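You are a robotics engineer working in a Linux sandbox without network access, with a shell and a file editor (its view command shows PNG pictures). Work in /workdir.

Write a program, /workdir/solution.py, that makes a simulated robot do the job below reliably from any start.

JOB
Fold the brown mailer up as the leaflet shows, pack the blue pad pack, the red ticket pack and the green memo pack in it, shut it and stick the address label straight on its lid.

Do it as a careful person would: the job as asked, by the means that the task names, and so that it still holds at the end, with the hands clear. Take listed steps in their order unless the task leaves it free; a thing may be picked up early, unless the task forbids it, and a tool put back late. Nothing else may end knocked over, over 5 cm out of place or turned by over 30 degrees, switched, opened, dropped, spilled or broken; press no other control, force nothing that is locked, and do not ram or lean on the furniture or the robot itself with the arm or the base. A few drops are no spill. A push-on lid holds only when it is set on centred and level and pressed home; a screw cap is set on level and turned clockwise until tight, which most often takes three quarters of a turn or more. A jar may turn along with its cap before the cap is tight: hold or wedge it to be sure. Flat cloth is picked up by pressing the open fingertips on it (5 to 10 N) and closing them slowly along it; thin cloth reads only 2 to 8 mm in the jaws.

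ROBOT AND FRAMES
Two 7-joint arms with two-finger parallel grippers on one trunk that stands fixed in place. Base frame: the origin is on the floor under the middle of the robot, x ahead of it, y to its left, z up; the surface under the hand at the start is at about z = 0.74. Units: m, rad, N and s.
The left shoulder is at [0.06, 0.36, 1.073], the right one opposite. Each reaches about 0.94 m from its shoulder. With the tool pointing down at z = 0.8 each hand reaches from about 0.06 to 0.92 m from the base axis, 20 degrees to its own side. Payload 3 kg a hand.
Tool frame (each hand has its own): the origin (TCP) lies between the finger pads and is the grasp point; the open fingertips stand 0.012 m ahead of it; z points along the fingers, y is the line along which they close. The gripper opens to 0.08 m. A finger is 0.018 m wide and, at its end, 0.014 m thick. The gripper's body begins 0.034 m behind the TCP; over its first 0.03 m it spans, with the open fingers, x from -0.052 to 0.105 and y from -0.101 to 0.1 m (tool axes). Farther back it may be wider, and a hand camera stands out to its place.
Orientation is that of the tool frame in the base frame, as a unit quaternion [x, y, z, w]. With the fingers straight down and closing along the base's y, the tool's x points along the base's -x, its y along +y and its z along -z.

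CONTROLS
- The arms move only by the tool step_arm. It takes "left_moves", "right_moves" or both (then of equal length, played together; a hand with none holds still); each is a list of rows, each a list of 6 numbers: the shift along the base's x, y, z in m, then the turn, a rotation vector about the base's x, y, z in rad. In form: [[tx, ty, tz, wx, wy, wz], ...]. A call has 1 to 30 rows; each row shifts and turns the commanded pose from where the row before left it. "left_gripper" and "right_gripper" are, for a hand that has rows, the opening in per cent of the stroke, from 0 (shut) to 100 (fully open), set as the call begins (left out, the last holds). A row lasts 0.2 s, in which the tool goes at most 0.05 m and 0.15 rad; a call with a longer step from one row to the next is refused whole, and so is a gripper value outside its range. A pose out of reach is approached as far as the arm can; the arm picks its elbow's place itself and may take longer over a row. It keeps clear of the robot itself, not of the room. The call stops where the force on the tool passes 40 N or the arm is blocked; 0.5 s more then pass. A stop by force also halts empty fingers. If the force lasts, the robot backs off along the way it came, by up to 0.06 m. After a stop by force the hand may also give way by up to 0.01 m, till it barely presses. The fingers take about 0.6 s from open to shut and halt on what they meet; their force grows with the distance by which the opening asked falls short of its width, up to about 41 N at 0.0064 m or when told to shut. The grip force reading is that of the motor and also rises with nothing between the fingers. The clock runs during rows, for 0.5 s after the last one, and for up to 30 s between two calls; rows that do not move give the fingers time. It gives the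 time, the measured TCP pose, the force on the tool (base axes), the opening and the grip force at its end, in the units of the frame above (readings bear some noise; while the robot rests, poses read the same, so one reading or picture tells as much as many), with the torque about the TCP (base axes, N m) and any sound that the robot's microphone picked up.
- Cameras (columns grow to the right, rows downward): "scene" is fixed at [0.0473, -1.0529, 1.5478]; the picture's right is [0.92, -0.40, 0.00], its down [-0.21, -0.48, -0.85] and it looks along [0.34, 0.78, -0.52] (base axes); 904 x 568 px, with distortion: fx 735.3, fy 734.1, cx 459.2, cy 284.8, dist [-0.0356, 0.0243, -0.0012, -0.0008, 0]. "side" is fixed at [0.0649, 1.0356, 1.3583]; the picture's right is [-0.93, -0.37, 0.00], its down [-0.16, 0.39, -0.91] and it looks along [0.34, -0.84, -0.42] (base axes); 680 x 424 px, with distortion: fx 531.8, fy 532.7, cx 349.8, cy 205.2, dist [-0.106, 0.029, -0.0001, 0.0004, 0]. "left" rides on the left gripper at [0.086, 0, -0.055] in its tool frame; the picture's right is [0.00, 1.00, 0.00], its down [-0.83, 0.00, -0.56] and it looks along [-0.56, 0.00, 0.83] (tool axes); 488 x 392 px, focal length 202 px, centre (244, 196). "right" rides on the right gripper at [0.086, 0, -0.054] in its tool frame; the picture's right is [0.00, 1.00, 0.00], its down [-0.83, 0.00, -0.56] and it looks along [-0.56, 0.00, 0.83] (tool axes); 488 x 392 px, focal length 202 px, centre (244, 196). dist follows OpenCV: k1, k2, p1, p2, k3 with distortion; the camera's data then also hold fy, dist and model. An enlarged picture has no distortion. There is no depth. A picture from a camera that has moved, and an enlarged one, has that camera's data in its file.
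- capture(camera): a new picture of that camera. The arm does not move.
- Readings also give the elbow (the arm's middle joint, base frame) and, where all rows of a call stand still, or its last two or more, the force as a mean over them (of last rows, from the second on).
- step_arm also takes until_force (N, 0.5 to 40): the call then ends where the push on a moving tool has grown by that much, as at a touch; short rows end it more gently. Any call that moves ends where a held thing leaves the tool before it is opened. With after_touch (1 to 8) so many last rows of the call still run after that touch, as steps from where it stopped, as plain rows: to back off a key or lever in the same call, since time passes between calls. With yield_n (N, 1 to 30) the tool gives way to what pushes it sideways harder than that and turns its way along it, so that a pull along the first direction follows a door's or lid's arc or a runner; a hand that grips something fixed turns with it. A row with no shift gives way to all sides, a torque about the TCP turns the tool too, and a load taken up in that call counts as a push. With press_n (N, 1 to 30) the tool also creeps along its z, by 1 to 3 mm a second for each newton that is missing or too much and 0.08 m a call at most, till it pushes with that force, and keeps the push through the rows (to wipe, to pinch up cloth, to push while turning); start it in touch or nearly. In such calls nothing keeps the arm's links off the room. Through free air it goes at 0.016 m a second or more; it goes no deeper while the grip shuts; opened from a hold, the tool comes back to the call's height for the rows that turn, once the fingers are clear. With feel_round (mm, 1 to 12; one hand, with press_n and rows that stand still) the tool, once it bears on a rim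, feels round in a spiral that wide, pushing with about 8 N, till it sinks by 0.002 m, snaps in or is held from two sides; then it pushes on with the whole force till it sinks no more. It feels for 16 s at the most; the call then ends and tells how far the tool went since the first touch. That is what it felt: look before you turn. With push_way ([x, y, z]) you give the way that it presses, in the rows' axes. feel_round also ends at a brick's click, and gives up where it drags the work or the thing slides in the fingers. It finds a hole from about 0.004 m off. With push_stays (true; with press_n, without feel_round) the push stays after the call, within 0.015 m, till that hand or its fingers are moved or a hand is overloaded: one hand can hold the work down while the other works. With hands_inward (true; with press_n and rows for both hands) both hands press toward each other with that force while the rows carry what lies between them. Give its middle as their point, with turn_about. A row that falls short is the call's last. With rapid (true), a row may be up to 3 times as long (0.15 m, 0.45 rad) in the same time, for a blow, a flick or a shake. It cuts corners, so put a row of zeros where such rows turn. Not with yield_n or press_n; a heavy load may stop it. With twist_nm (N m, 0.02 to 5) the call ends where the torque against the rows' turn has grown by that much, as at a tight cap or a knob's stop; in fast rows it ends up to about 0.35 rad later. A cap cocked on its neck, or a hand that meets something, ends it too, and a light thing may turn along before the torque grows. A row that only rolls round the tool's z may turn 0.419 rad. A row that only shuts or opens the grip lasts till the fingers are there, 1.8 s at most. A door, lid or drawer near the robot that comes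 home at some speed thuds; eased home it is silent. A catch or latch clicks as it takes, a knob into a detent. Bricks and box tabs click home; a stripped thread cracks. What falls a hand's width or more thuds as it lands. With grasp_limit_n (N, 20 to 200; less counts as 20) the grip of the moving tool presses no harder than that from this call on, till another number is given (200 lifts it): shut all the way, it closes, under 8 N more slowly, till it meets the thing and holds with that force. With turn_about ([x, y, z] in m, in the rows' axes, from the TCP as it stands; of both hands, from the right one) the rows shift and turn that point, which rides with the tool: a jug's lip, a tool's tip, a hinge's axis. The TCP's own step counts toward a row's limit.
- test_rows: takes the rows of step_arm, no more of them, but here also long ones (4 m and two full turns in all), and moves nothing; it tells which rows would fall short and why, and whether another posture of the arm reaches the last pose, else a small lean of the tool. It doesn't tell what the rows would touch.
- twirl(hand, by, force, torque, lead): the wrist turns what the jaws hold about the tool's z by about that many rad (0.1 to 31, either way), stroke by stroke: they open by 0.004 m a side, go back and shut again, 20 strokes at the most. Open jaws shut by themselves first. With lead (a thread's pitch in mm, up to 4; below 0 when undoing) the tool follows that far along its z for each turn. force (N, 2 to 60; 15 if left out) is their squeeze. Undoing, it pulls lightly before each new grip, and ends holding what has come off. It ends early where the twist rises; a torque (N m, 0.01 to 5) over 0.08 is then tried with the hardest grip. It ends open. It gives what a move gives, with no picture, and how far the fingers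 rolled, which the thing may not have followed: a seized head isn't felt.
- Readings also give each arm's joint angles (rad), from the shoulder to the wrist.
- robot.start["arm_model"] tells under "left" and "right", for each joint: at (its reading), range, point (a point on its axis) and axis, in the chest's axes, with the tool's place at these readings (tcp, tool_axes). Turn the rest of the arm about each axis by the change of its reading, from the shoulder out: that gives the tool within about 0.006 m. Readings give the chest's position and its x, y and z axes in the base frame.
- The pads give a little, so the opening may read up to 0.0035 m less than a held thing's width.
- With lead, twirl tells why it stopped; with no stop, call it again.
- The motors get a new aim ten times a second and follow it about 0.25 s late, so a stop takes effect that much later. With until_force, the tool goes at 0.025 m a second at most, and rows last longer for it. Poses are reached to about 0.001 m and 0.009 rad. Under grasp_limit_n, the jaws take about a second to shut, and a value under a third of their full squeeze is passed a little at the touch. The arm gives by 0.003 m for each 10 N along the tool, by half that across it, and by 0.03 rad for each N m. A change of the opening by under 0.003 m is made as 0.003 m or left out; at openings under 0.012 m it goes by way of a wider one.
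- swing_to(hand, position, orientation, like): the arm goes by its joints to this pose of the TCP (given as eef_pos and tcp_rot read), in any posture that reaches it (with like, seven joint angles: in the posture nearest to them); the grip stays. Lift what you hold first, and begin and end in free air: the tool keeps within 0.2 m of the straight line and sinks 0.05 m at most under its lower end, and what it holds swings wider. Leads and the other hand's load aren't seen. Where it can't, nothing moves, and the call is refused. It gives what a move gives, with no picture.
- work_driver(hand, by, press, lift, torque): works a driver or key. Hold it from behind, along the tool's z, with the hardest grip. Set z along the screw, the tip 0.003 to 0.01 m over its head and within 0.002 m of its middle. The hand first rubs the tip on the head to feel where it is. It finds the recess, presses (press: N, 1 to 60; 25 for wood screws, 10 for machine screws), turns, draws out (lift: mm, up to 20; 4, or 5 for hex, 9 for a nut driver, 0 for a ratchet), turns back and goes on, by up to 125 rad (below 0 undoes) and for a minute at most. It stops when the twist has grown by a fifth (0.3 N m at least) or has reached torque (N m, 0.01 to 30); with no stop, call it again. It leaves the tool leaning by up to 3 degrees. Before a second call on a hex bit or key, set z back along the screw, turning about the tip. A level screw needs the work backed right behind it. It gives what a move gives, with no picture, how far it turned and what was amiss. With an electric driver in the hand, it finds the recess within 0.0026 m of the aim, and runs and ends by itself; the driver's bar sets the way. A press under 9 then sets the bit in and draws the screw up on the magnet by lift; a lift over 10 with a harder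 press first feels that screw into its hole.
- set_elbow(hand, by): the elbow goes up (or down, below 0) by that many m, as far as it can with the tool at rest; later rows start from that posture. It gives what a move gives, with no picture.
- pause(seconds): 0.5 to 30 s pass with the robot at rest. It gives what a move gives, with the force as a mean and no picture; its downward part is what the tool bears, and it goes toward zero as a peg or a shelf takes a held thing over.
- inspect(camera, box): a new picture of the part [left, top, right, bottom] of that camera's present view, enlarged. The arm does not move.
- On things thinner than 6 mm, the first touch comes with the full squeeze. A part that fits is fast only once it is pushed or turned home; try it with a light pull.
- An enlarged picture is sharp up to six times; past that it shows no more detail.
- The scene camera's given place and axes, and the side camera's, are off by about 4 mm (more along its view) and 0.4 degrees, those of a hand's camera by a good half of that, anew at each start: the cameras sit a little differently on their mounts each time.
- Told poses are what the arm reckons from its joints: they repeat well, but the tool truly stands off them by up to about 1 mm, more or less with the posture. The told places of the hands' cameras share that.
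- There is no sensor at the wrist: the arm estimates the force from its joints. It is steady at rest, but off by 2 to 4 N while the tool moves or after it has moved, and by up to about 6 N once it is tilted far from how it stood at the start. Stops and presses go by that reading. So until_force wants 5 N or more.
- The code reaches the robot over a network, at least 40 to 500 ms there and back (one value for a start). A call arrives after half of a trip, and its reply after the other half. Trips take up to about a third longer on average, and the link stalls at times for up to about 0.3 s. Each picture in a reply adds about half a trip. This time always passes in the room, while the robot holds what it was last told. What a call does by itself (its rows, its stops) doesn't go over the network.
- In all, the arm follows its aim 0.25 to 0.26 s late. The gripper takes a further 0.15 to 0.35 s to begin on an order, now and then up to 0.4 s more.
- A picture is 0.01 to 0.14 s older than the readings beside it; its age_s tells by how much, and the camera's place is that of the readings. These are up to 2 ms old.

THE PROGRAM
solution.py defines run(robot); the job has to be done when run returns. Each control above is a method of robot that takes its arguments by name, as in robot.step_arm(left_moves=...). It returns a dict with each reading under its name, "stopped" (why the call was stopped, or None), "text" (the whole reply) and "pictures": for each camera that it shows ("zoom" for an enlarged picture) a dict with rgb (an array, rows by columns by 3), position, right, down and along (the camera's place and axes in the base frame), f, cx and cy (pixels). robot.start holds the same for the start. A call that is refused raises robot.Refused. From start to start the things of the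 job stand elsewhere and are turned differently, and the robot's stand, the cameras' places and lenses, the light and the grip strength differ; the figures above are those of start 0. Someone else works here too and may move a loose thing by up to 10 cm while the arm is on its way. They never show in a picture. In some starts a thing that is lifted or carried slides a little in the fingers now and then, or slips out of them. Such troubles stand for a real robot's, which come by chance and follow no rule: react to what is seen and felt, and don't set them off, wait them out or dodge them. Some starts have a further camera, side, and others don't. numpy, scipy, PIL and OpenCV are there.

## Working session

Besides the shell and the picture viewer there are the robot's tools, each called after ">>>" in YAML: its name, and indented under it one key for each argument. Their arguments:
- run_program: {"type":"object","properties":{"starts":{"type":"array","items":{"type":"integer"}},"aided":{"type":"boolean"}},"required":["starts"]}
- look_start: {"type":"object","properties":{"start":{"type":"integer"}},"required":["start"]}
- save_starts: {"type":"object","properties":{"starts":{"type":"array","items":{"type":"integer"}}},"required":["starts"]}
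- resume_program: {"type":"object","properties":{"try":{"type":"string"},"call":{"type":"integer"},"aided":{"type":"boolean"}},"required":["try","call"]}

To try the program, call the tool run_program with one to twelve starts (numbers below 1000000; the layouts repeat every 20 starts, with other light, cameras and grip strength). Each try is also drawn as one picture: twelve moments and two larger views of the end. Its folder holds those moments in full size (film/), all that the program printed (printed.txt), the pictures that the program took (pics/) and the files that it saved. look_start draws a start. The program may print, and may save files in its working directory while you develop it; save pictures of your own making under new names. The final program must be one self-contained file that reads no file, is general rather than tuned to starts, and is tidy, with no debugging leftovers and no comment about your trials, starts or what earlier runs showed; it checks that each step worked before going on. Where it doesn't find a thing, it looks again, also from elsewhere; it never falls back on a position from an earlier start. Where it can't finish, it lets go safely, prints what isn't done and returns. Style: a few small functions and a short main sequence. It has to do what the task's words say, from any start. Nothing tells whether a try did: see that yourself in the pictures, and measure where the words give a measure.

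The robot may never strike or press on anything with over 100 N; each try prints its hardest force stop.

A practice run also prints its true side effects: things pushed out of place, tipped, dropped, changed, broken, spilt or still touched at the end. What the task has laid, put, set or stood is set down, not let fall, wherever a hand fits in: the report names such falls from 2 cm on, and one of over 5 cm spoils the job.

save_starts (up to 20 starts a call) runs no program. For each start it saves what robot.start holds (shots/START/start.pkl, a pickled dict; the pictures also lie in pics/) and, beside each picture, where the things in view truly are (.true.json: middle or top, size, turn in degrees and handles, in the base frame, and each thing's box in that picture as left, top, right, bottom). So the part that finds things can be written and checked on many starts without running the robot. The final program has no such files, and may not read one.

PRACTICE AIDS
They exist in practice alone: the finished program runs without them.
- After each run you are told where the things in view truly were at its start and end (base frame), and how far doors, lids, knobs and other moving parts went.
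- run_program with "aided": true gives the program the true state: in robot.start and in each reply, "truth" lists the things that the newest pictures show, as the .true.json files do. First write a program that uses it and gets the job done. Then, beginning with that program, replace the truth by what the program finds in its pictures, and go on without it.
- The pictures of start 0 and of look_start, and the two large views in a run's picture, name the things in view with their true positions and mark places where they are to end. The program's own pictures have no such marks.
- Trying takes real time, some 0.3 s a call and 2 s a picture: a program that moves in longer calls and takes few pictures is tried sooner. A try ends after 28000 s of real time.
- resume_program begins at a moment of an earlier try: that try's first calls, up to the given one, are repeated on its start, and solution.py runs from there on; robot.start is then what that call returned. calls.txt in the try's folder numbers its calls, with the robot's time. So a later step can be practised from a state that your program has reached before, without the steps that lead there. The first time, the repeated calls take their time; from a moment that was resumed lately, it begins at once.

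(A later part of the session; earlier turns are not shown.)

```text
truly, parts that move: brown mailer right lid wing turns from 90 (shut) to 0 (open) degrees: 0 at the start, -12.6 to 164.9 on the way, 91.9 at the end; brown mailer left inner wall turns from 90 (shut) to 0 (open) degrees: -0 at the start, -0 to 110.8 on the way, 93 at the end; brown mailer tuck flap turns from 90 (shut) to 0 (open) degrees: -0 at the start, -0 to 115.4 on the way, 88.1 at the end; brown mailer left wall top turns from 90 (shut) to 0 (open) degrees: -0 at the start, -0 to 92 on the way, 86.4 at the end; brown mailer right back ear turns from 90 (shut) to 0 (open) degrees: 0 at the start, -20 to 167.3 on the way, 90 at the end; brown mailer lid turns from 90 (shut) to 0 (open) degrees: -0 at the start, -101.9 to 91.5 on the way, 91.5 at the end; brown mailer left outer wall turns from 90 (shut) to 0 (open) degrees: -0 at the start, -0 to 90.4 on the way, 89.6 at the end; brown mailer left front ear turns from 90 (shut) to 0 (open) degrees: -0 at the start, -11 to 153 on the way, 89.5 at the end
END #534 1292s cpu 66

start 123: the program ran to its end; ended at 1129 s after 491 calls; force stops 0; side effects: none; picture: runs/102_start123/film.png
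truly, at the start (base frame, m): brown mailer middle [0.373, -0.021, 0.741], turned -95.0 degrees; blue pad pack middle [0.555, 0.289, 0.748], turned 167.0 degrees; brown mailer inside top [0.377, -0.021, 0.743], turned -95.0 degrees; red ticket pack middle [0.641, 0.172, 0.748], turned -15.0 degrees; green memo pack middle [0.341, 0.314, 0.748], turned 158.0 degrees; address label middle [0.529, -0.271, 0.816], turned -108.0 degrees; brown mailer tuck flap middle [0.625, -0.045, 0.741], turned to -0.0 degrees (shut 90.0, open 0.0); brown mailer right lid wing middle [0.534, -0.135, 0.741], turned to 0.0 degrees (shut 90.0, open 0.0); brown mailer lid middle [0.544, -0.037, 0.741], turned to -0.0 degrees (shut 90.0, open 0.0); label feeder middle [0.579, -0.288, 0.777], turned -108.0 degrees; brown mailer left inner wall middle [0.391, 0.174, 0.741], turned to -0.0 degrees (shut 90.0, open 0.0); brown mailer right back ear middle [0.448, -0.131, 0.741], turned to 0.0 degrees (shut 90.0, open 0.0); brown mailer back wall middle [0.459, -0.029, 0.741], turned to -0.0 degrees (shut 90.0, open 0.0); brown mailer left lid wing middle [0.553, 0.061, 0.741], turned to 0.0 degrees (shut 90.0, open 0.0); brown mailer left wall top middle [0.387, 0.136, 0.741], turned to -0.0 degrees (shut 90.0, open 0.0); brown mailer left back ear middle [0.467, 0.073, 0.741], turned to 0.0 degrees (shut 90.0, open 0.0)
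truly, at the end (base frame, m): brown mailer middle [0.504, 0.006, 0.741], turned -99.0 degrees; blue pad pack middle [0.504, 0.004, 0.751], turned -99.0 degrees; brown mailer inside top [0.508, 0.005, 0.743], turned -99.0 degrees; red ticket pack middle [0.504, 0.005, 0.767], turned 81.0 degrees; green memo pack middle [0.504, 0.007, 0.783], turned -100.0 degrees; address label middle [0.502, -0.012, 0.812], turned -98.0 degrees; label feeder middle [0.579, -0.288, 0.777], turned -109.0 degrees; brown mailer right wall top middle [0.492, -0.073, 0.813], turned to 86.9 degrees (shut 90.0, open 0.0); brown mailer left wall top middle [0.516, 0.085, 0.813], turned to 85.5 degrees (shut 90.0, open 0.0); brown mailer right outer wall middle [0.491, -0.077, 0.777], turned to 89.6 degrees (shut 90.0, open 0.0); brown mailer left front ear middle [0.487, 0.089, 0.776], turned to 89.5 degrees (shut 90.0, open 0.0); brown mailer right lid wing middle [0.495, -0.066, 0.784], turned to 89.2 degrees (shut 90.0, open 0.0); brown mailer right inner wall middle [0.492, -0.07, 0.778], turned to 92.5 degrees (shut 90.0, open 0.0); brown mailer left outer wall middle [0.516, 0.088, 0.777], turned to 89.6 degrees (shut 90.0, open 0.0); brown mailer right back ear middle [0.52, -0.077, 0.775], turned to 90.0 degrees (shut 90.0, open 0.0); brown mailer right front ear middle [0.463, -0.069, 0.776], turned to 89.7 degrees (shut 90.0, open 0.0)
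truly, parts that move: brown mailer tuck flap turns from 90 (shut) to 0 (open) degrees: -0 at the start, -0 to 113.6 on the way, 88.1 at the end; brown mailer right lid wing turns from 90 (shut) to 0 (open) degrees: 0 at the start, -12.6 to 160.3 on the way, 89.2 at the end; brown mailer lid turns from 90 (shut) to 0 (open) degrees: -0 at the start, -101.4 to 91.5 on the way, 91.5 at the end; brown mailer left inner wall turns from 90 (shut) to 0 (open) degrees: -0 at the start, -0 to 112.1 on the way, 93.9 at the end; brown mailer right back ear turns from 90 (shut) to 0 (open) degrees: 0 at the start, -18.5 to 166.5 on the way, 90 at the end; brown mailer back wall turns from 90 (shut) to 0 (open) degrees: -0 at the start, -0 to 144.5 on the way, 91.1 at the end; brown mailer left lid wing turns from 90 (shut) to 0 (open) degrees: 0 at the start, -1.5 to 162.5 on the way, 90.4 at the end; brown mailer left wall top turns from 90 (shut) to 0 (open) degrees: -0 at the start, -0 to 91.2 on the way, 85.5 at the end
END #491 1128s cpu 66

start 124: the program ran to its end; ended at 1322 s after 575 calls; force stops 1, the hardest at 40 N; side effects: blue pad pack was let fall 3 cm into its place; picture: runs/102_start124/film.png
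truly, at the start (base frame, m): brown mailer middle [0.526, 0.002, 0.741], turned -77.0 degrees; blue pad pack middle [0.635, 0.336, 0.748], turned -149.0 degrees; brown mailer inside top [0.529, 0.003, 0.743], turned -77.0 degrees; red ticket pack middle [0.63, 0.238, 0.748], turned 179.0 degrees; green memo pack middle [0.443, 0.35, 0.748], turned -125.0 degrees; address label middle [0.632, -0.227, 0.816], turned -82.0 degrees; label feeder middle [0.685, -0.219, 0.777], turned -82.0 degrees; brown mailer left inner wall middle [0.481, 0.193, 0.741], turned to -0.0 degrees (shut 90.0, open 0.0); brown mailer right wall top middle [0.561, -0.152, 0.741], turned to -0.0 degrees (shut 90.0, open 0.0); brown mailer right inner wall middle [0.57, -0.189, 0.741], turned to -0.0 degrees (shut 90.0, open 0.0); brown mailer right back ear middle [0.632, -0.079, 0.741], turned to 0.0 degrees (shut 90.0, open 0.0); brown mailer right outer wall middle [0.553, -0.114, 0.741], turned to -0.0 degrees (shut 90.0, open 0.0); brown mailer left wall top middle [0.49, 0.156, 0.741], turned to -0.0 degrees (shut 90.0, open 0.0); brown mailer right lid wing middle [0.715, -0.054, 0.741], turned to 0.0 degrees (shut 90.0, open 0.0); brown mailer right front ear middle [0.466, -0.117, 0.741], turned to -0.0 degrees (shut 90.0, open 0.0); brown mailer left outer wall middle [0.499, 0.118, 0.741], turned to -0.0 degrees (shut 90.0, open 0.0)
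truly, at the end (base frame, m): brown mailer middle [0.5, -0.026, 0.741], turned -91.0 degrees; blue pad pack middle [0.579, 0.288, 0.757], turned -143.0 degrees; brown mailer inside top [0.504, -0.027, 0.743], turned -91.0 degrees; red ticket pack middle [0.63, 0.238, 0.748], turned 179.0 degrees; green memo pack middle [0.443, 0.35, 0.748], turned -125.0 degrees; address label middle [0.632, -0.227, 0.816], turned -82.0 degrees; brown mailer left lid wing middle [0.579, 0.046, 0.861], turned to 87.8 degrees (shut 90.0, open 0.0); brown mailer left wall top middle [0.5, 0.054, 0.813], turned to 85.9 degrees (shut 90.0, open 0.0); brown mailer right lid wing middle [0.578, -0.098, 0.861], turned to 92.6 degrees (shut 90.0, open 0.0); brown mailer right wall top middle [0.499, -0.107, 0.813], turned to 87.6 degrees (shut 90.0, open 0.0); brown mailer left outer wall middle [0.501, 0.057, 0.777], turned to 89.6 degrees (shut 90.0, open 0.0); brown mailer left front ear middle [0.472, 0.054, 0.776], turned to 89.5 degrees (shut 90.0, open 0.0); brown mailer left inner wall middle [0.5, 0.05, 0.778], turned to 93.5 degrees (shut 90.0, open 0.0); brown mailer right outer wall middle [0.499, -0.11, 0.777], turned to 89.6 degrees (shut 90.0, open 0.0); brown mailer right front ear middle [0.47, -0.106, 0.776], turned to 89.5 degrees (shut 90.0, open 0.0); brown mailer left back ear middle [0.53, 0.053, 0.776], turned to 89.5 degrees (shut 90.0, open 0.0)
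truly, parts that move: brown mailer left inner wall turns from 90 (shut) to 0 (open) degrees: -0 at the start, -0 to 119.3 on the way, 93.5 at the end; brown mailer right wall top turns from 90 (shut) to 0 (open) degrees: -0 at the start, -0.4 to 99.2 on the way, 87.6 at the end; brown mailer right inner wall turns from 90 (shut) to 0 (open) degrees: -0 at the start, -0 to 119 on the way, 91.8 at the end; brown mailer right back ear turns from 90 (shut) to 0 (open) degrees: 0 at the start, -17.9 to 167.5 on the way, 89.6 at the end; brown mailer right outer wall turns from 90 (shut) to 0 (open) degrees: -0 at the start, -0 to 90.4 on the way, 89.6 at the end; brown mailer left wall top turns from 90 (shut) to 0 (open) degrees: -0 at the start, -0 to 90.6 on the way, 85.9 at the end; brown mailer right lid wing turns from 90 (shut) to 0 (open) degrees: 0 at the start, -12.4 to 166.7 on the way, 92.6 at the end; brown mailer right front ear turns from 90 (shut) to 0 (open) degrees: -0 at the start, -10.2 to 153.4 on the way, 89.5 at the end
   #23 drag stopped in row 29 (left hand): the force on the tool passed its limit at 40 N (the reading []
   #359 stow stopped in row 7 (left hand): the held thing left the tool; the commanded pose is now the  []
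put the packs in: the blue pad pack is not in the fingers
 #395 981s fetch blue NOT FOUND [631.4 333.2  39.5] q0.38 s0.00
 #401 992s fetch blue NOT FOUND [580.7 289.7  36.9] q0.45 s0.58
 #407 1003s fetch blue NOT FOUND [579.3 289.8  36.9] q0.40 s0.50
 #413 1013s fetch blue NOT FOUND [580.1 288.9  35.9] q0.40 s0.54
put the packs in: the blue pad pack does not stay in place
 #447 1081s fetch blue NOT FOUND [579.6 290.   37.2] q0.50 s0.50
 #453 1091s fetch blue NOT FOUND [580.  289.6  37. ] q0.48 s0.50
 #459 1101s fetch blue NOT FOUND [580.  289.6  36.9] q0.41 s0.50
 #465 1112s fetch blue NOT FOUND [579.4 289.8  37.2] q0.39 s0.50
put the packs in: the blue pad pack does not stay in place
 #499 1178s fetch blue NOT FOUND [579.8 289.7  36.7] q0.48 s0.50
 #505 1189s fetch blue NOT FOUND [579.2 290.   37. ] q0.48 s0.50
 #511 1199s fetch blue NOT FOUND [579.7 289.9  37.1] q0.43 s0.50
 #517 1209s fetch blue NOT FOUND [579.8 289.   35.8] q0.49 s0.54
put the packs in: the blue pad pack does not stay in place
 #551 1276s fetch blue NOT FOUND [580.1 289.2  36.7] q0.49 s0.50
 #557 1287s fetch blue NOT FOUND [580.  289.1  36.3] q0.39 s0.50
 #563 1297s fetch blue NOT FOUND [579.4 289.9  37.1] q0.44 s0.50
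 #569 1308s fetch blue NOT FOUND [579.5 290.   37.1] q0.48 s0.50
put the packs in: the blue pad pack does not stay in place
NOT DONE

start 125: the program ran to its end; ended at 1166 s after 516 calls; force stops 0; side effects: none; picture: runs/102_start125/film.png
truly, at the start (base frame, m): brown mailer middle [0.409, 0.103, 0.741], turned -94.0 degrees; blue pad pack middle [0.614, 0.412, 0.748], turned -138.0 degrees; brown mailer inside top [0.413, 0.103, 0.743], turned -94.0 degrees; red ticket pack middle [0.605, 0.283, 0.748], turned 180.0 degrees; green memo pack middle [0.392, 0.375, 0.748], turned 18.0 degrees; address label middle [0.559, -0.188, 0.816], turned -75.0 degrees; brown mailer left inner wall middle [0.422, 0.298, 0.741], turned to -0.0 degrees (shut 90.0, open 0.0); brown mailer left wall top middle [0.419, 0.261, 0.741], turned to -0.0 degrees (shut 90.0, open 0.0); mailer leaflet middle [0.851, 0.01, 0.873], turned -106.0 degrees; brown mailer left outer wall middle [0.417, 0.222, 0.741], turned to -0.0 degrees (shut 90.0, open 0.0); label feeder middle [0.611, -0.174, 0.777], turned -75.0 degrees; brown mailer right lid wing middle [0.574, -0.006, 0.741], turned to 0.0 degrees (shut 90.0, open 0.0); brown mailer left back ear middle [0.501, 0.2, 0.741], turned to 0.0 degrees (shut 90.0, open 0.0); brown mailer tuck flap middle [0.662, 0.086, 0.741], turned to -0.0 degrees (shut 90.0, open 0.0); brown mailer left front ear middle [0.33, 0.211, 0.741], turned to -0.0 degrees (shut 90.0, open 0.0); brown mailer lid middle [0.581, 0.092, 0.741], turned to -0.0 degrees (shut 90.0, open 0.0)
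truly, at the end (base frame, m): brown mailer middle [0.503, 0.0, 0.741], turned -91.0 degrees; blue pad pack middle [0.504, -0.002, 0.751], turned -90.0 degrees; brown mailer inside top [0.507, 0.0, 0.743], turned -91.0 degrees; red ticket pack middle [0.504, -0.001, 0.767], turned -90.0 degrees; green memo pack middle [0.504, 0.001, 0.783], turned 90.0 degrees; address label middle [0.507, -0.021, 0.812], turned -92.0 degrees; brown mailer right wall top middle [0.502, -0.08, 0.813], turned to 89.6 degrees (shut 90.0, open 0.0); brown mailer left wall top middle [0.505, 0.08, 0.813], turned to 87.9 degrees (shut 90.0, open 0.0); label feeder middle [0.611, -0.174, 0.777], turned -75.0 degrees; brown mailer right outer wall middle [0.502, -0.083, 0.777], turned to 89.6 degrees (shut 90.0, open 0.0); brown mailer right front ear middle [0.473, -0.079, 0.776], turned to 89.8 degrees (shut 90.0, open 0.0); brown mailer right lid wing middle [0.504, -0.072, 0.784], turned to 89.2 degrees (shut 90.0, open 0.0); brown mailer right inner wall middle [0.502, -0.076, 0.778], turned to 89.8 degrees (shut 90.0, open 0.0); brown mailer left outer wall middle [0.505, 0.084, 0.777], turned to 89.6 degrees (shut 90.0, open 0.0); brown mailer left front ear middle [0.475, 0.081, 0.776], turned to 89.5 degrees (shut 90.0, open 0.0); brown mailer right back ear middle [0.53, -0.08, 0.775], turned to 90.0 degrees (shut 90.0, open 0.0)
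truly, parts that move: brown mailer left inner wall turns from 90 (shut) to 0 (open) degrees: -0 at the start, -0 to 113.5 on the way, 91.5 at the end; brown mailer left wall top turns from 90 (shut) to 0 (open) degrees: -0 at the start, -0 to 91.8 on the way, 87.9 at the end; brown mailer left outer wall turns from 90 (shut) to 0 (open) degrees: -0 at the start, -0 to 90.3 on the way, 89.6 at the end; brown mailer right lid wing turns from 90 (shut) to 0 (open) degrees: 0 at the start, -12.5 to 161 on the way, 89.2 at the end; brown mailer left back ear turns from 90 (shut) to 0 (open) degrees: 0 at the start, -18.3 to 155.6 on the way, 89.4 at the end; brown mailer tuck flap turns from 90 (shut) to 0 (open) degrees: -0 at the start, -0 to 115.9 on the way, 88.1 at the end; brown mailer left front ear turns from 90 (shut) to 0 (open) degrees: -0 at the start, -11.3 to 151 on the way, 89.5 at the end; brown mailer lid turns from 90 (shut) to 0 (open) degrees: -0 at the start, -102.3 to 91.5 on the way, 91.5 at the end
END #516 1166s cpu 70

start 126: the program ran to its end; ended at 1294 s after 537 calls; force stops 0; side effects: none; picture: runs/102_start126/film.png
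truly, at the start (base frame, m): brown mailer middle [0.402, 0.108, 0.741], turned -102.0 degrees; blue pad pack middle [0.686, 0.348, 0.748], turned 79.0 degrees; brown mailer inside top [0.406, 0.107, 0.743], turned -102.0 degrees; red ticket pack middle [0.565, 0.309, 0.748], turned 161.0 degrees; green memo pack middle [0.566, 0.422, 0.748], turned 48.0 degrees; address label middle [0.599, -0.173, 0.816], turned -67.0 degrees; brown mailer right lid wing middle [0.549, -0.024, 0.741], turned to 0.0 degrees (shut 90.0, open 0.0); brown mailer lid middle [0.571, 0.072, 0.741], turned to -0.0 degrees (shut 90.0, open 0.0); brown mailer right back ear middle [0.464, -0.01, 0.741], turned to 0.0 degrees (shut 90.0, open 0.0); brown mailer back wall middle [0.487, 0.09, 0.741], turned to -0.0 degrees (shut 90.0, open 0.0); brown mailer tuck flap middle [0.651, 0.055, 0.741], turned to -0.0 degrees (shut 90.0, open 0.0); label feeder middle [0.648, -0.152, 0.777], turned -67.0 degrees; brown mailer right outer wall middle [0.377, -0.008, 0.741], turned to -0.0 degrees (shut 90.0, open 0.0); brown mailer left lid wing middle [0.591, 0.168, 0.741], turned to 0.0 degrees (shut 90.0, open 0.0); brown mailer left inner wall middle [0.443, 0.299, 0.741], turned to -0.0 degrees (shut 90.0, open 0.0); brown mailer right wall top middle [0.369, -0.046, 0.741], turned to -0.0 degrees (shut 90.0, open 0.0)
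truly, at the end (base frame, m): brown mailer middle [0.502, 0.001, 0.741], turned -91.0 degrees; blue pad pack middle [0.502, 0.0, 0.751], turned 89.0 degrees; brown mailer inside top [0.506, 0.001, 0.743], turned -91.0 degrees; red ticket pack middle [0.502, 0.0, 0.767], turned -91.0 degrees; green memo pack middle [0.503, 0.002, 0.783], turned 89.0 degrees; address label middle [0.501, -0.016, 0.812], turned -90.0 degrees; brown mailer right wall top middle [0.501, -0.079, 0.813], turned to 89.1 degrees (shut 90.0, open 0.0); brown mailer left wall top middle [0.503, 0.082, 0.813], turned to 88.8 degrees (shut 90.0, open 0.0); brown mailer right outer wall middle [0.501, -0.082, 0.777], turned to 89.6 degrees (shut 90.0, open 0.0); brown mailer right front ear middle [0.471, -0.078, 0.776], turned to 89.5 degrees (shut 90.0, open 0.0); brown mailer left outer wall middle [0.503, 0.085, 0.777], turned to 89.6 degrees (shut 90.0, open 0.0); brown mailer right lid wing middle [0.503, -0.071, 0.784], turned to 89.9 degrees (shut 90.0, open 0.0); brown mailer left front ear middle [0.474, 0.082, 0.776], turned to 89.5 degrees (shut 90.0, open 0.0); brown mailer right inner wall middle [0.501, -0.075, 0.778], turned to 90.3 degrees (shut 90.0, open 0.0); brown mailer left lid wing middle [0.505, 0.074, 0.784], turned to 89.2 degrees (shut 90.0, open 0.0); brown mailer left inner wall middle [0.503, 0.078, 0.778], turned to 90.6 degrees (shut 90.0, open 0.0)
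truly, parts that move: brown mailer right lid wing turns from 90 (shut) to 0 (open) degrees: 0 at the start, -12.8 to 161.6 on the way, 89.9 at the end; brown mailer lid turns from 90 (shut) to 0 (open) degrees: -0 at the start, -101.5 to 91.5 on the way, 91.5 at the end; brown mailer right back ear turns from 90 (shut) to 0 (open) degrees: 0 at the start, -21.4 to 168.2 on the way, 89.9 at the end; brown mailer back wall turns from 90 (shut) to 0 (open) degrees: -0 at the start, -0 to 145.6 on the way, 91.1 at the end; brown mailer tuck flap turns from 90 (shut) to 0 (open) degrees: -0 at the start, -0 to 114.7 on the way, 88.1 at the end; brown mailer right outer wall turns from 90 (shut) to 0 (open) degrees: -0 at the start, -0 to 90.3 on the way, 89.6 at the end; brown mailer left lid wing turns from 90 (shut) to 0 (open) degrees: 0 at the start, -2.5 to 157.1 on the way, 89.2 at the end; brown mailer left inner wall turns from 90 (shut) to 0 (open) degrees: -0 at the start, -0 to 112.2 on the way, 90.6 at the end
END #537 1294s cpu 78

start 127: the program ran to its end; ended at 1065 s after 515 calls; force stops 20, the hardest at 105 N; side effects: none; picture: runs/102_start127/film.png
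truly, at the start (base frame, m): brown mailer middle [0.492, -0.128, 0.741], turned -91.0 degrees; blue pad pack middle [0.752, 0.134, 0.748], turned 48.0 degrees; brown mailer inside top [0.496, -0.128, 0.743], turned -91.0 degrees; red ticket pack middle [0.393, 0.155, 0.748], turned 97.0 degrees; green memo pack middle [0.542, 0.174, 0.748], turned 7.0 degrees; address label middle [0.59, -0.323, 0.816], turned -101.0 degrees; brown mailer right outer wall middle [0.49, -0.247, 0.741], turned to -0.0 degrees (shut 90.0, open 0.0); brown mailer right front ear middle [0.405, -0.23, 0.741], turned to -0.0 degrees (shut 90.0, open 0.0); brown mailer right wall top middle [0.489, -0.286, 0.741], turned to -0.0 degrees (shut 90.0, open 0.0); brown mailer right inner wall middle [0.489, -0.324, 0.741], turned to -0.0 degrees (shut 90.0, open 0.0); brown mailer right back ear middle [0.576, -0.232, 0.741], turned to 0.0 degrees (shut 90.0, open 0.0); brown mailer front wall middle [0.405, -0.127, 0.741], turned to 0.0 degrees (shut 90.0, open 0.0); brown mailer back wall middle [0.579, -0.129, 0.741], turned to -0.0 degrees (shut 90.0, open 0.0); label feeder middle [0.642, -0.333, 0.777], turned -101.0 degrees; brown mailer right lid wing middle [0.662, -0.229, 0.741], turned to 0.0 degrees (shut 90.0, open 0.0); brown mailer left inner wall middle [0.494, 0.067, 0.741], turned to -0.0 degrees (shut 90.0, open 0.0)
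truly, at the end (base frame, m): brown mailer middle [0.526, -0.02, 0.741], turned -98.0 degrees; blue pad pack middle [0.72, 0.221, 0.748], turned -45.0 degrees; brown mailer inside top [0.53, -0.021, 0.743], turned -98.0 degrees; red ticket pack middle [0.452, 0.261, 0.748], turned -179.0 degrees; green memo pack middle [0.59, 0.25, 0.748], turned -89.0 degrees; address label middle [0.59, -0.323, 0.816], turned -101.0 degrees; brown mailer right lid wing middle [0.567, -0.126, 0.862], turned to 0.2 degrees (shut 90.0, open 0.0); brown mailer right inner wall middle [0.498, -0.214, 0.742], turned to 0.3 degrees (shut 90.0, open 0.0); brown mailer left lid wing middle [0.566, 0.042, 0.863], turned to 99.5 degrees (shut 90.0, open 0.0); label feeder middle [0.642, -0.333, 0.777], turned -101.0 degrees; brown mailer left wall top middle [0.538, 0.059, 0.812], turned to 93.5 degrees (shut 90.0, open 0.0); brown mailer right wall top middle [0.503, -0.177, 0.742], turned to -0.2 degrees (shut 90.0, open 0.0); brown mailer right front ear middle [0.46, -0.114, 0.776], turned to -0.7 degrees (shut 90.0, open 0.0); brown mailer tuck flap middle [0.583, -0.029, 0.944], turned to 4.4 degrees (shut 90.0, open 0.0); brown mailer right back ear middle [0.566, -0.13, 0.775], turned to -7.7 degrees (shut 90.0, open 0.0); brown mailer left front ear middle [0.509, 0.063, 0.776], turned to 89.5 degrees (shut 90.0, open 0.0)
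truly, parts that move: brown mailer right outer wall turns from 90 (shut) to 0 (open) degrees: -0 at the start, -0 to 2.8 on the way, 0.4 at the end; brown mailer right front ear turns from 90 (shut) to 0 (open) degrees: -0 at the start, -9.6 to -0 on the way, -0.7 at the end; brown mailer right wall top turns from 90 (shut) to 0 (open) degrees: -0 at the start, -0.4 to 0.7 on the way, -0.2 at the end; brown mailer right inner wall turns from 90 (shut) to 0 (open) degrees: -0 at the start, -0 to 0.6 on the way, 0.3 at the end; brown mailer right back ear turns from 90 (shut) to 0 (open) degrees: 0 at the start, -22 to 0.3 on the way, -7.7 at the end; brown mailer front wall turns from 90 (shut) to 0 (open) degrees: 0 at the start, 0 to 139.7 on the way, 89.2 at the end; brown mailer back wall turns from 90 (shut) to 0 (open) degrees: -0 at the start, -0 to 145.8 on the way, 88.4 at the end; brown mailer right lid wing turns from 90 (shut) to 0 (open) degrees: 0 at the start, 0 to 0.3 on the way, 0.2 at the end
ide stopped in row 2 (left hand): the force on the tool passed its limit at 64 N (the readings []
   #273 lock_side stopped in row 3 (left hand): the force on the tool passed its limit at 85 N (the readings []
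   #278 lock_side stopped in row 3 (left hand): the force on the tool passed its limit at 85 N (the readings []
   #283 lock_side stopped in row 2 (left hand): the force on the tool passed its limit at 71 N (the readings []
close the left side: the left side wall did not lock
   #319 lock_side stopped in row 3 (left hand): the force on the tool passed its limit at 61 N (the readings []
   #324 lock_side stopped in row 3 (left hand): the force on the tool passed its limit at 77 N (the readings []
   #329 lock_side stopped in row 3 (left hand): the force on the tool passed its limit at 76 N (the readings []
   #334 lock_side stopped in row 3 (left hand): the force on the tool passed its limit at 76 N (the readings []
   #339 lock_side stopped in row 3 (left hand): the force on the tool passed its limit at 105 N (the reading []
close the left side: the left side wall did not lock
   #381 lock_side stopped in row 2 (left hand): the force on the tool passed its limit at 62 N (the readings []
   #386 lock_side stopped in row 3 (left hand): the force on the tool passed its limit at 79 N (the readings []
   #391 lock_side stopped in row 3 (left hand): the force on the tool passed its limit at 99 N (the readings []
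close the left side: the left side wall did not lock
   #437 lock_side stopped in row 3 (left hand): the force on the tool passed its limit at 73 N (the readings []
   #442 lock_side stopped in row 3 (left hand): the force on the tool passed its limit at 86 N (the readings []
   #447 lock_side stopped in row 3 (left hand): the force on the tool passed its limit at 85 N (the readings []
   #452 lock_side stopped in row 2 (left hand): the force on the tool passed its limit at 82 N (the readings []
close the left side: the left side wall did not lock
   #493 lock_side stopped in row 2 (left hand): the force on the tool passed its limit at 62 N (the readings []
   #498 lock_side stopped in row 2 (left hand): the force on the tool passed its limit at 72 N (the readings []
   #503 lock_side stopped in row 3 (left hand): the force on the tool passed its limit at 60 N (the readings []
   #508 lock_side stopped in row 3 (left hand): the force on the tool passed its limit at 82 N (the readings []
close the left side: the left side wall did not lock
NOT DONE

start 128: the program ran to its end; ended at 1225 s after 554 calls; force stops 1, the hardest at 41 N; side effects: none; picture: runs/102_start128/film.png
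truly, at the start (base frame, m): brown mailer middle [0.367, -0.053, 0.741], turned -106.0 degrees; blue pad pack middle [0.519, 0.225, 0.748], turned -174.0 degrees; brown mailer inside top [0.371, -0.055, 0.743], turned -106.0 degrees; red ticket pack middle [0.56, 0.128, 0.748], turned -166.0 degrees; green memo pack middle [0.378, 0.264, 0.748], turned 37.0 degrees; address label middle [0.484, -0.309, 0.816], turned -92.0 degrees; label feeder middle [0.537, -0.311, 0.777], turned -92.0 degrees; brown mailer right lid wing middle [0.505, -0.195, 0.741], turned to 0.0 degrees (shut 90.0, open 0.0); brown mailer tuck flap middle [0.612, -0.124, 0.741], turned to -0.0 degrees (shut 90.0, open 0.0); mailer leaflet middle [0.828, -0.098, 0.873], turned -83.0 degrees; brown mailer lid middle [0.533, -0.101, 0.741], turned to -0.0 degrees (shut 90.0, open 0.0); brown mailer right back ear middle [0.421, -0.176, 0.741], turned to 0.0 degrees (shut 90.0, open 0.0); brown mailer left inner wall middle [0.422, 0.135, 0.741], turned to -0.0 degrees (shut 90.0, open 0.0); brown mailer back wall middle [0.451, -0.078, 0.741], turned to -0.0 degrees (shut 90.0, open 0.0); brown mailer left wall top middle [0.411, 0.098, 0.741], turned to -0.0 degrees (shut 90.0, open 0.0); brown mailer left lid wing middle [0.56, -0.007, 0.741], turned to 0.0 degrees (shut 90.0, open 0.0)
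truly, at the end (base frame, m): brown mailer middle [0.504, -0.001, 0.741], turned -98.0 degrees; blue pad pack middle [0.504, -0.001, 0.751], turned -98.0 degrees; brown mailer inside top [0.508, -0.002, 0.743], turned -98.0 degrees; red ticket pack middle [0.504, 0.001, 0.767], turned -98.0 degrees; green memo pack middle [0.504, 0.002, 0.783], turned 81.0 degrees; address label middle [0.501, -0.018, 0.812], turned -97.0 degrees; label feeder middle [0.537, -0.31, 0.777], turned -92.0 degrees; brown mailer right wall top middle [0.493, -0.081, 0.813], turned to 86.7 degrees (shut 90.0, open 0.0); brown mailer left wall top middle [0.515, 0.078, 0.813], turned to 84.4 degrees (shut 90.0, open 0.0); brown mailer right outer wall middle [0.493, -0.084, 0.777], turned to 89.6 degrees (shut 90.0, open 0.0); brown mailer left front ear middle [0.486, 0.082, 0.776], turned to 89.5 degrees (shut 90.0, open 0.0); brown mailer right lid wing middle [0.497, -0.073, 0.784], turned to 90.3 degrees (shut 90.0, open 0.0); brown mailer left outer wall middle [0.515, 0.082, 0.777], turned to 89.6 degrees (shut 90.0, open 0.0); brown mailer right inner wall middle [0.494, -0.077, 0.778], turned to 92.7 degrees (shut 90.0, open 0.0); brown mailer right back ear middle [0.521, -0.084, 0.775], turned to 90.0 degrees (shut 90.0, open 0.0); brown mailer right front ear middle [0.464, -0.077, 0.776], turned to 89.6 degrees (shut 90.0, open 0.0)
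truly, parts that move: brown mailer right lid wing turns from 90 (shut) to 0 (open) degrees: 0 at the start, -12.5 to 163.4 on the way, 90.3 at the end; brown mailer tuck flap turns from 90 (shut) to 0 (open) degrees: -0 at the start, -0 to 114.3 on the way, 88.1 at the end; brown mailer lid turns from 90 (shut) to 0 (open) degrees: -0 at the start, -103 to 91.5 on the way, 91.5 at the end; brown mailer right back ear turns from 90 (shut) to 0 (open) degrees: 0 at the start, -21 to 168.2 on the way, 90 at the end; brown mailer left inner wall turns from 90 (shut) to 0 (open) degrees: -0 at the start, -0 to 110.5 on the way, 94.9 at the end; brown mailer back wall turns from 90 (shut) to 0 (open) degrees: -0 at the start, -0 to 145.5 on the way, 91.1 at the end; brown mailer left wall top turns from 90 (shut) to 0 (open) degrees: -0 at the start, -0 to 93.3 on the way, 84.4 at the end; brown mailer left lid wing turns from 90 (shut) to 0 (open) degrees: 0 at the start, -1.4 to 160.6 on the way, 89.2 at the end
   #77 unpin stopped in row 1 (left hand): the force on the tool passed its limit at 41 N (the readings []
END #554 1224s cpu 68

start 129: the program ran to its end; ended at 1217 s after 542 calls; force stops 0; side effects: none; picture: runs/102_start129/film.png
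truly, at the start (base frame, m): brown mailer middle [0.481, 0.087, 0.741], turned -123.0 degrees; blue pad pack middle [0.679, 0.35, 0.748], turned 148.0 degrees; brown mailer inside top [0.484, 0.085, 0.743], turned -123.0 degrees; red ticket pack middle [0.698, 0.238, 0.748], turned 9.0 degrees; green memo pack middle [0.413, 0.321, 0.748], turned 123.0 degrees; address label middle [0.647, -0.212, 0.816], turned -119.0 degrees; brown mailer right wall top middle [0.395, -0.045, 0.741], turned to -0.0 degrees (shut 90.0, open 0.0); brown mailer right outer wall middle [0.416, -0.013, 0.741], turned to -0.0 degrees (shut 90.0, open 0.0); brown mailer right inner wall middle [0.375, -0.077, 0.741], turned to -0.0 degrees (shut 90.0, open 0.0); brown mailer right back ear middle [0.497, -0.046, 0.741], turned to 0.0 degrees (shut 90.0, open 0.0); brown mailer right front ear middle [0.353, 0.047, 0.741], turned to -0.0 degrees (shut 90.0, open 0.0); brown mailer left front ear middle [0.465, 0.22, 0.741], turned to -0.0 degrees (shut 90.0, open 0.0); brown mailer back wall middle [0.554, 0.04, 0.741], turned to -0.0 degrees (shut 90.0, open 0.0); brown mailer right lid wing middle [0.572, -0.089, 0.741], turned to 0.0 degrees (shut 90.0, open 0.0); brown mailer front wall middle [0.408, 0.134, 0.741], turned to 0.0 degrees (shut 90.0, open 0.0); brown mailer left inner wall middle [0.587, 0.251, 0.741], turned to -0.0 degrees (shut 90.0, open 0.0)
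truly, at the end (base frame, m): brown mailer middle [0.502, 0.004, 0.741], turned -91.0 degrees; blue pad pack middle [0.502, 0.002, 0.751], turned -90.0 degrees; brown mailer inside top [0.506, 0.004, 0.743], turned -91.0 degrees; red ticket pack middle [0.503, 0.004, 0.767], turned 89.0 degrees; green memo pack middle [0.502, 0.004, 0.783], turned -91.0 degrees; address label middle [0.503, -0.014, 0.812], turned -91.0 degrees; brown mailer left wall top middle [0.503, 0.084, 0.813], turned to 88.2 degrees (shut 90.0, open 0.0); brown mailer right wall top middle [0.501, -0.076, 0.813], turned to 88.9 degrees (shut 90.0, open 0.0); brown mailer left outer wall middle [0.503, 0.088, 0.777], turned to 89.6 degrees (shut 90.0, open 0.0); brown mailer right outer wall middle [0.501, -0.08, 0.777], turned to 89.6 degrees (shut 90.0, open 0.0); brown mailer left front ear middle [0.474, 0.085, 0.776], turned to 89.5 degrees (shut 90.0, open 0.0); brown mailer right front ear middle [0.471, -0.076, 0.776], turned to 89.5 degrees (shut 90.0, open 0.0); brown mailer left lid wing middle [0.505, 0.075, 0.784], turned to 91.2 degrees (shut 90.0, open 0.0); brown mailer right lid wing middle [0.503, -0.067, 0.784], turned to 91.6 degrees (shut 90.0, open 0.0); brown mailer left inner wall middle [0.503, 0.08, 0.778], turned to 91.2 degrees (shut 90.0, open 0.0); brown mailer right inner wall middle [0.501, -0.072, 0.778], turned to 90.5 degrees (shut 90.0, open 0.0)
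truly, parts that move: brown mailer right wall top turns from 90 (shut) to 0 (open) degrees: -0 at the start, -0.4 to 98.3 on the way, 88.9 at the end; brown mailer right outer wall turns from 90 (shut) to 0 (open) degrees: -0 at the start, -0 to 90.4 on the way, 89.6 at the end; brown mailer right inner wall turns from 90 (shut) to 0 (open) degrees: -0 at the start, -0 to 117.6 on the way, 90.5 at the end; brown mailer right back ear turns from 90 (shut) to 0 (open) degrees: 0 at the start, -19.1 to 168.3 on the way, 90 at the end; brown mailer right front ear turns from 90 (shut) to 0 (open) degrees: -0 at the start, -12 to 151.9 on the way, 89.5 at the end; brown mailer left front ear turns from 90 (shut) to 0 (open) degrees: -0 at the start, -12 to 154.7 on the way, 89.5 at the end; brown mailer back wall turns from 90 (shut) to 0 (open) degrees: -0 at the start, -0 to 144.8 on the way, 91.1 at the end; brown mailer right lid wing turns from 90 (shut) to 0 (open) degrees: 0 at the start, -13 to 165.7 on the way, 91.6 at the end
 #32 74s fetch green NOT FOUND [415.6 320.  -58. ] q0.98 s0.42
 #40 93s fetch green NOT FOUND [414.5 319.5 -57.3] q0.97 s0.17
END #542 1217s cpu 72

start 130: the program ran to its end; ended at 1446 s after 561 calls; force stops 0; side effects: none; picture: runs/102_start130/film.png
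truly, at the start (base frame, m): brown mailer middle [0.527, -0.009, 0.741], turned -105.0 degrees; blue pad pack middle [0.729, 0.251, 0.748], turned 151.0 degrees; brown mailer inside top [0.531, -0.01, 0.743], turned -105.0 degrees; red ticket pack middle [0.733, 0.136, 0.748], turned 30.0 degrees; green memo pack middle [0.49, 0.24, 0.748], turned 83.0 degrees; address label middle [0.643, -0.295, 0.816], turned -89.0 degrees; brown mailer right back ear middle [0.583, -0.13, 0.741], turned to 0.0 degrees (shut 90.0, open 0.0); brown mailer right outer wall middle [0.496, -0.124, 0.741], turned to -0.0 degrees (shut 90.0, open 0.0); brown mailer right wall top middle [0.486, -0.161, 0.741], turned to -0.0 degrees (shut 90.0, open 0.0); brown mailer left front ear middle [0.47, 0.113, 0.741], turned to -0.0 degrees (shut 90.0, open 0.0); brown mailer left inner wall middle [0.577, 0.181, 0.741], turned to -0.0 degrees (shut 90.0, open 0.0); brown mailer right inner wall middle [0.476, -0.198, 0.741], turned to -0.0 degrees (shut 90.0, open 0.0); brown mailer right lid wing middle [0.667, -0.148, 0.741], turned to 0.0 degrees (shut 90.0, open 0.0); brown mailer left wall top middle [0.567, 0.144, 0.741], turned to -0.0 degrees (shut 90.0, open 0.0); brown mailer back wall middle [0.611, -0.031, 0.741], turned to -0.0 degrees (shut 90.0, open 0.0); brown mailer left outer wall middle [0.557, 0.106, 0.741], turned to -0.0 degrees (shut 90.0, open 0.0)
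truly, at the end (base frame, m): brown mailer middle [0.501, 0.003, 0.741], turned -91.0 degrees; blue pad pack middle [0.501, 0.004, 0.751], turned 89.0 degrees; brown mailer inside top [0.505, 0.003, 0.743], turned -91.0 degrees; red ticket pack middle [0.502, 0.005, 0.767], turned 90.0 degrees; green memo pack middle [0.503, 0.005, 0.783], turned 90.0 degrees; address label middle [0.503, -0.017, 0.812], turned -89.0 degrees; brown mailer right wall top middle [0.5, -0.077, 0.813], turned to 87.0 degrees (shut 90.0, open 0.0); brown mailer left wall top middle [0.502, 0.084, 0.813], turned to 88.9 degrees (shut 90.0, open 0.0); brown mailer right outer wall middle [0.5, -0.08, 0.777], turned to 89.6 degrees (shut 90.0, open 0.0); brown mailer right front ear middle [0.471, -0.076, 0.776], turned to 89.7 degrees (shut 90.0, open 0.0); brown mailer right lid wing middle [0.503, -0.068, 0.784], turned to 91.9 degrees (shut 90.0, open 0.0); brown mailer right inner wall middle [0.5, -0.073, 0.778], turned to 92.4 degrees (shut 90.0, open 0.0); brown mailer left outer wall middle [0.502, 0.087, 0.777], turned to 89.6 degrees (shut 90.0, open 0.0); brown mailer left front ear middle [0.473, 0.084, 0.776], turned to 89.5 degrees (shut 90.0, open 0.0); brown mailer right back ear middle [0.528, -0.077, 0.775], turned to 90.0 degrees (shut 90.0, open 0.0); brown mailer left lid wing middle [0.504, 0.075, 0.784], turned to 90.7 degrees (shut 90.0, open 0.0)
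truly, parts that move: brown mailer right back ear turns from 90 (shut) to 0 (open) degrees: 0 at the start, -21.4 to 168.1 on the way, 90 at the end; brown mailer right outer wall turns from 90 (shut) to 0 (open) degrees: -0 at the start, -0 to 90.4 on the way, 89.6 at the end; brown mailer right wall top turns from 90 (shut) to 0 (open) degrees: -0 at the start, -0.4 to 99.3 on the way, 87 at the end; brown mailer left front ear turns from 90 (shut) to 0 (open) degrees: -0 at the start, -10.1 to 152.4 on the way, 89.5 at the end; brown mailer left inner wall turns from 90 (shut) to 0 (open) degrees: -0 at the start, -0 to 109.3 on the way, 90.5 at the end; brown mailer right inner wall turns from 90 (shut) to 0 (open) degrees: -0 at the start, -0 to 119.1 on the way, 92.4 at the end; brown mailer right lid wing turns from 90 (shut) to 0 (open) degrees: 0 at the start, -12.5 to 164.4 on the way, 91.9 at the end; brown mailer left wall top turns from 90 (shut) to 0 (open) degrees: -0 at the start, -0 to 94.3 on the way, 88.9 at the end
   #364 fetch  ['left hand out of reach, approached as far as the arm can: row 9 (row 9: the arm is stretched; short by 0.01 m ']
put the packs in: left hand: out of reach
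END #561 1445s cpu 70

start 135: the program ran to its end; ended at 1225 s after 531 calls; force stops 0; side effects: none; picture: runs/102_start135/film.png
truly, at the start (base frame, m): brown mailer middle [0.445, -0.061, 0.741], turned -69.0 degrees; blue pad pack middle [0.685, 0.262, 0.748], turned -55.0 degrees; brown mailer inside top [0.449, -0.059, 0.743], turned -69.0 degrees; red ticket pack middle [0.642, 0.143, 0.748], turned -6.0 degrees; green memo pack middle [0.425, 0.239, 0.748], turned 132.0 degrees; address label middle [0.626, -0.341, 0.816], turned -85.0 degrees; brown mailer right back ear middle [0.562, -0.126, 0.741], turned to 0.0 degrees (shut 90.0, open 0.0); brown mailer right wall top middle [0.502, -0.208, 0.741], turned to -0.0 degrees (shut 90.0, open 0.0); brown mailer right inner wall middle [0.515, -0.244, 0.741], turned to -0.0 degrees (shut 90.0, open 0.0); brown mailer right outer wall middle [0.488, -0.172, 0.741], turned to -0.0 degrees (shut 90.0, open 0.0); brown mailer right lid wing middle [0.641, -0.091, 0.741], turned to 0.0 degrees (shut 90.0, open 0.0); label feeder middle [0.679, -0.336, 0.777], turned -85.0 degrees; brown mailer back wall middle [0.527, -0.03, 0.741], turned to -0.0 degrees (shut 90.0, open 0.0); brown mailer right front ear middle [0.402, -0.187, 0.741], turned to -0.0 degrees (shut 90.0, open 0.0); brown mailer lid middle [0.607, 0.001, 0.741], turned to -0.0 degrees (shut 90.0, open 0.0); brown mailer left lid wing middle [0.571, 0.092, 0.741], turned to 0.0 degrees (shut 90.0, open 0.0)
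truly, at the end (base frame, m): brown mailer middle [0.499, 0.004, 0.741], turned -90.0 degrees; blue pad pack middle [0.499, 0.004, 0.751], turned -90.0 degrees; brown mailer inside top [0.503, 0.004, 0.743], turned -90.0 degrees; red ticket pack middle [0.498, 0.009, 0.767], turned 91.0 degrees; green memo pack middle [0.499, 0.01, 0.783], turned -91.0 degrees; address label middle [0.503, -0.016, 0.812], turned -90.0 degrees; brown mailer right wall top middle [0.498, -0.076, 0.813], turned to 87.1 degrees (shut 90.0, open 0.0); brown mailer left wall top middle [0.499, 0.084, 0.813], turned to 86.0 degrees (shut 90.0, open 0.0); brown mailer right outer wall middle [0.498, -0.08, 0.777], turned to 89.6 degrees (shut 90.0, open 0.0); brown mailer right front ear middle [0.469, -0.076, 0.776], turned to 89.7 degrees (shut 90.0, open 0.0); brown mailer right lid wing middle [0.5, -0.067, 0.784], turned to 92.3 degrees (shut 90.0, open 0.0); brown mailer left outer wall middle [0.499, 0.087, 0.777], turned to 89.6 degrees (shut 90.0, open 0.0); brown mailer right inner wall middle [0.498, -0.073, 0.778], turned to 92.3 degrees (shut 90.0, open 0.0); brown mailer left front ear middle [0.47, 0.084, 0.776], turned to 89.5 degrees (shut 90.0, open 0.0); label feeder middle [0.679, -0.336, 0.777], turned -85.0 degrees; brown mailer left lid wing middle [0.501, 0.076, 0.784], turned to 89.5 degrees (shut 90.0, open 0.0)
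truly, parts that move: brown mailer right back ear turns from 90 (shut) to 0 (open) degrees: 0 at the start, -20.4 to 167.6 on the way, 90 at the end; brown mailer right wall top turns from 90 (shut) to 0 (open) degrees: -0 at the start, -0.4 to 99 on the way, 87.1 at the end; brown mailer right inner wall turns from 90 (shut) to 0 (open) degrees: -0 at the start, -0 to 110.6 on the way, 92.3 at the end; brown mailer right outer wall turns from 90 (shut) to 0 (open) degrees: -0 at the start, -0 to 90.4 on the way, 89.6 at the end; brown mailer right lid wing turns from 90 (shut) to 0 (open) degrees: 0 at the start, -12.7 to 165.9 on the way, 92.3 at the end; brown mailer back wall turns from 90 (shut) to 0 (open) degrees: -0 at the start, -0 to 145.3 on the way, 91.1 at the end; brown mailer right front ear turns from 90 (shut) to 0 (open) degrees: -0 at the start, -12.5 to 154.7 on the way, 89.7 at the end; brown mailer lid turns from 90 (shut) to 0 (open) degrees: -0 at the start, -103.3 to 91.5 on the way, 91.5 at the end
END #531 1224s cpu 64
```

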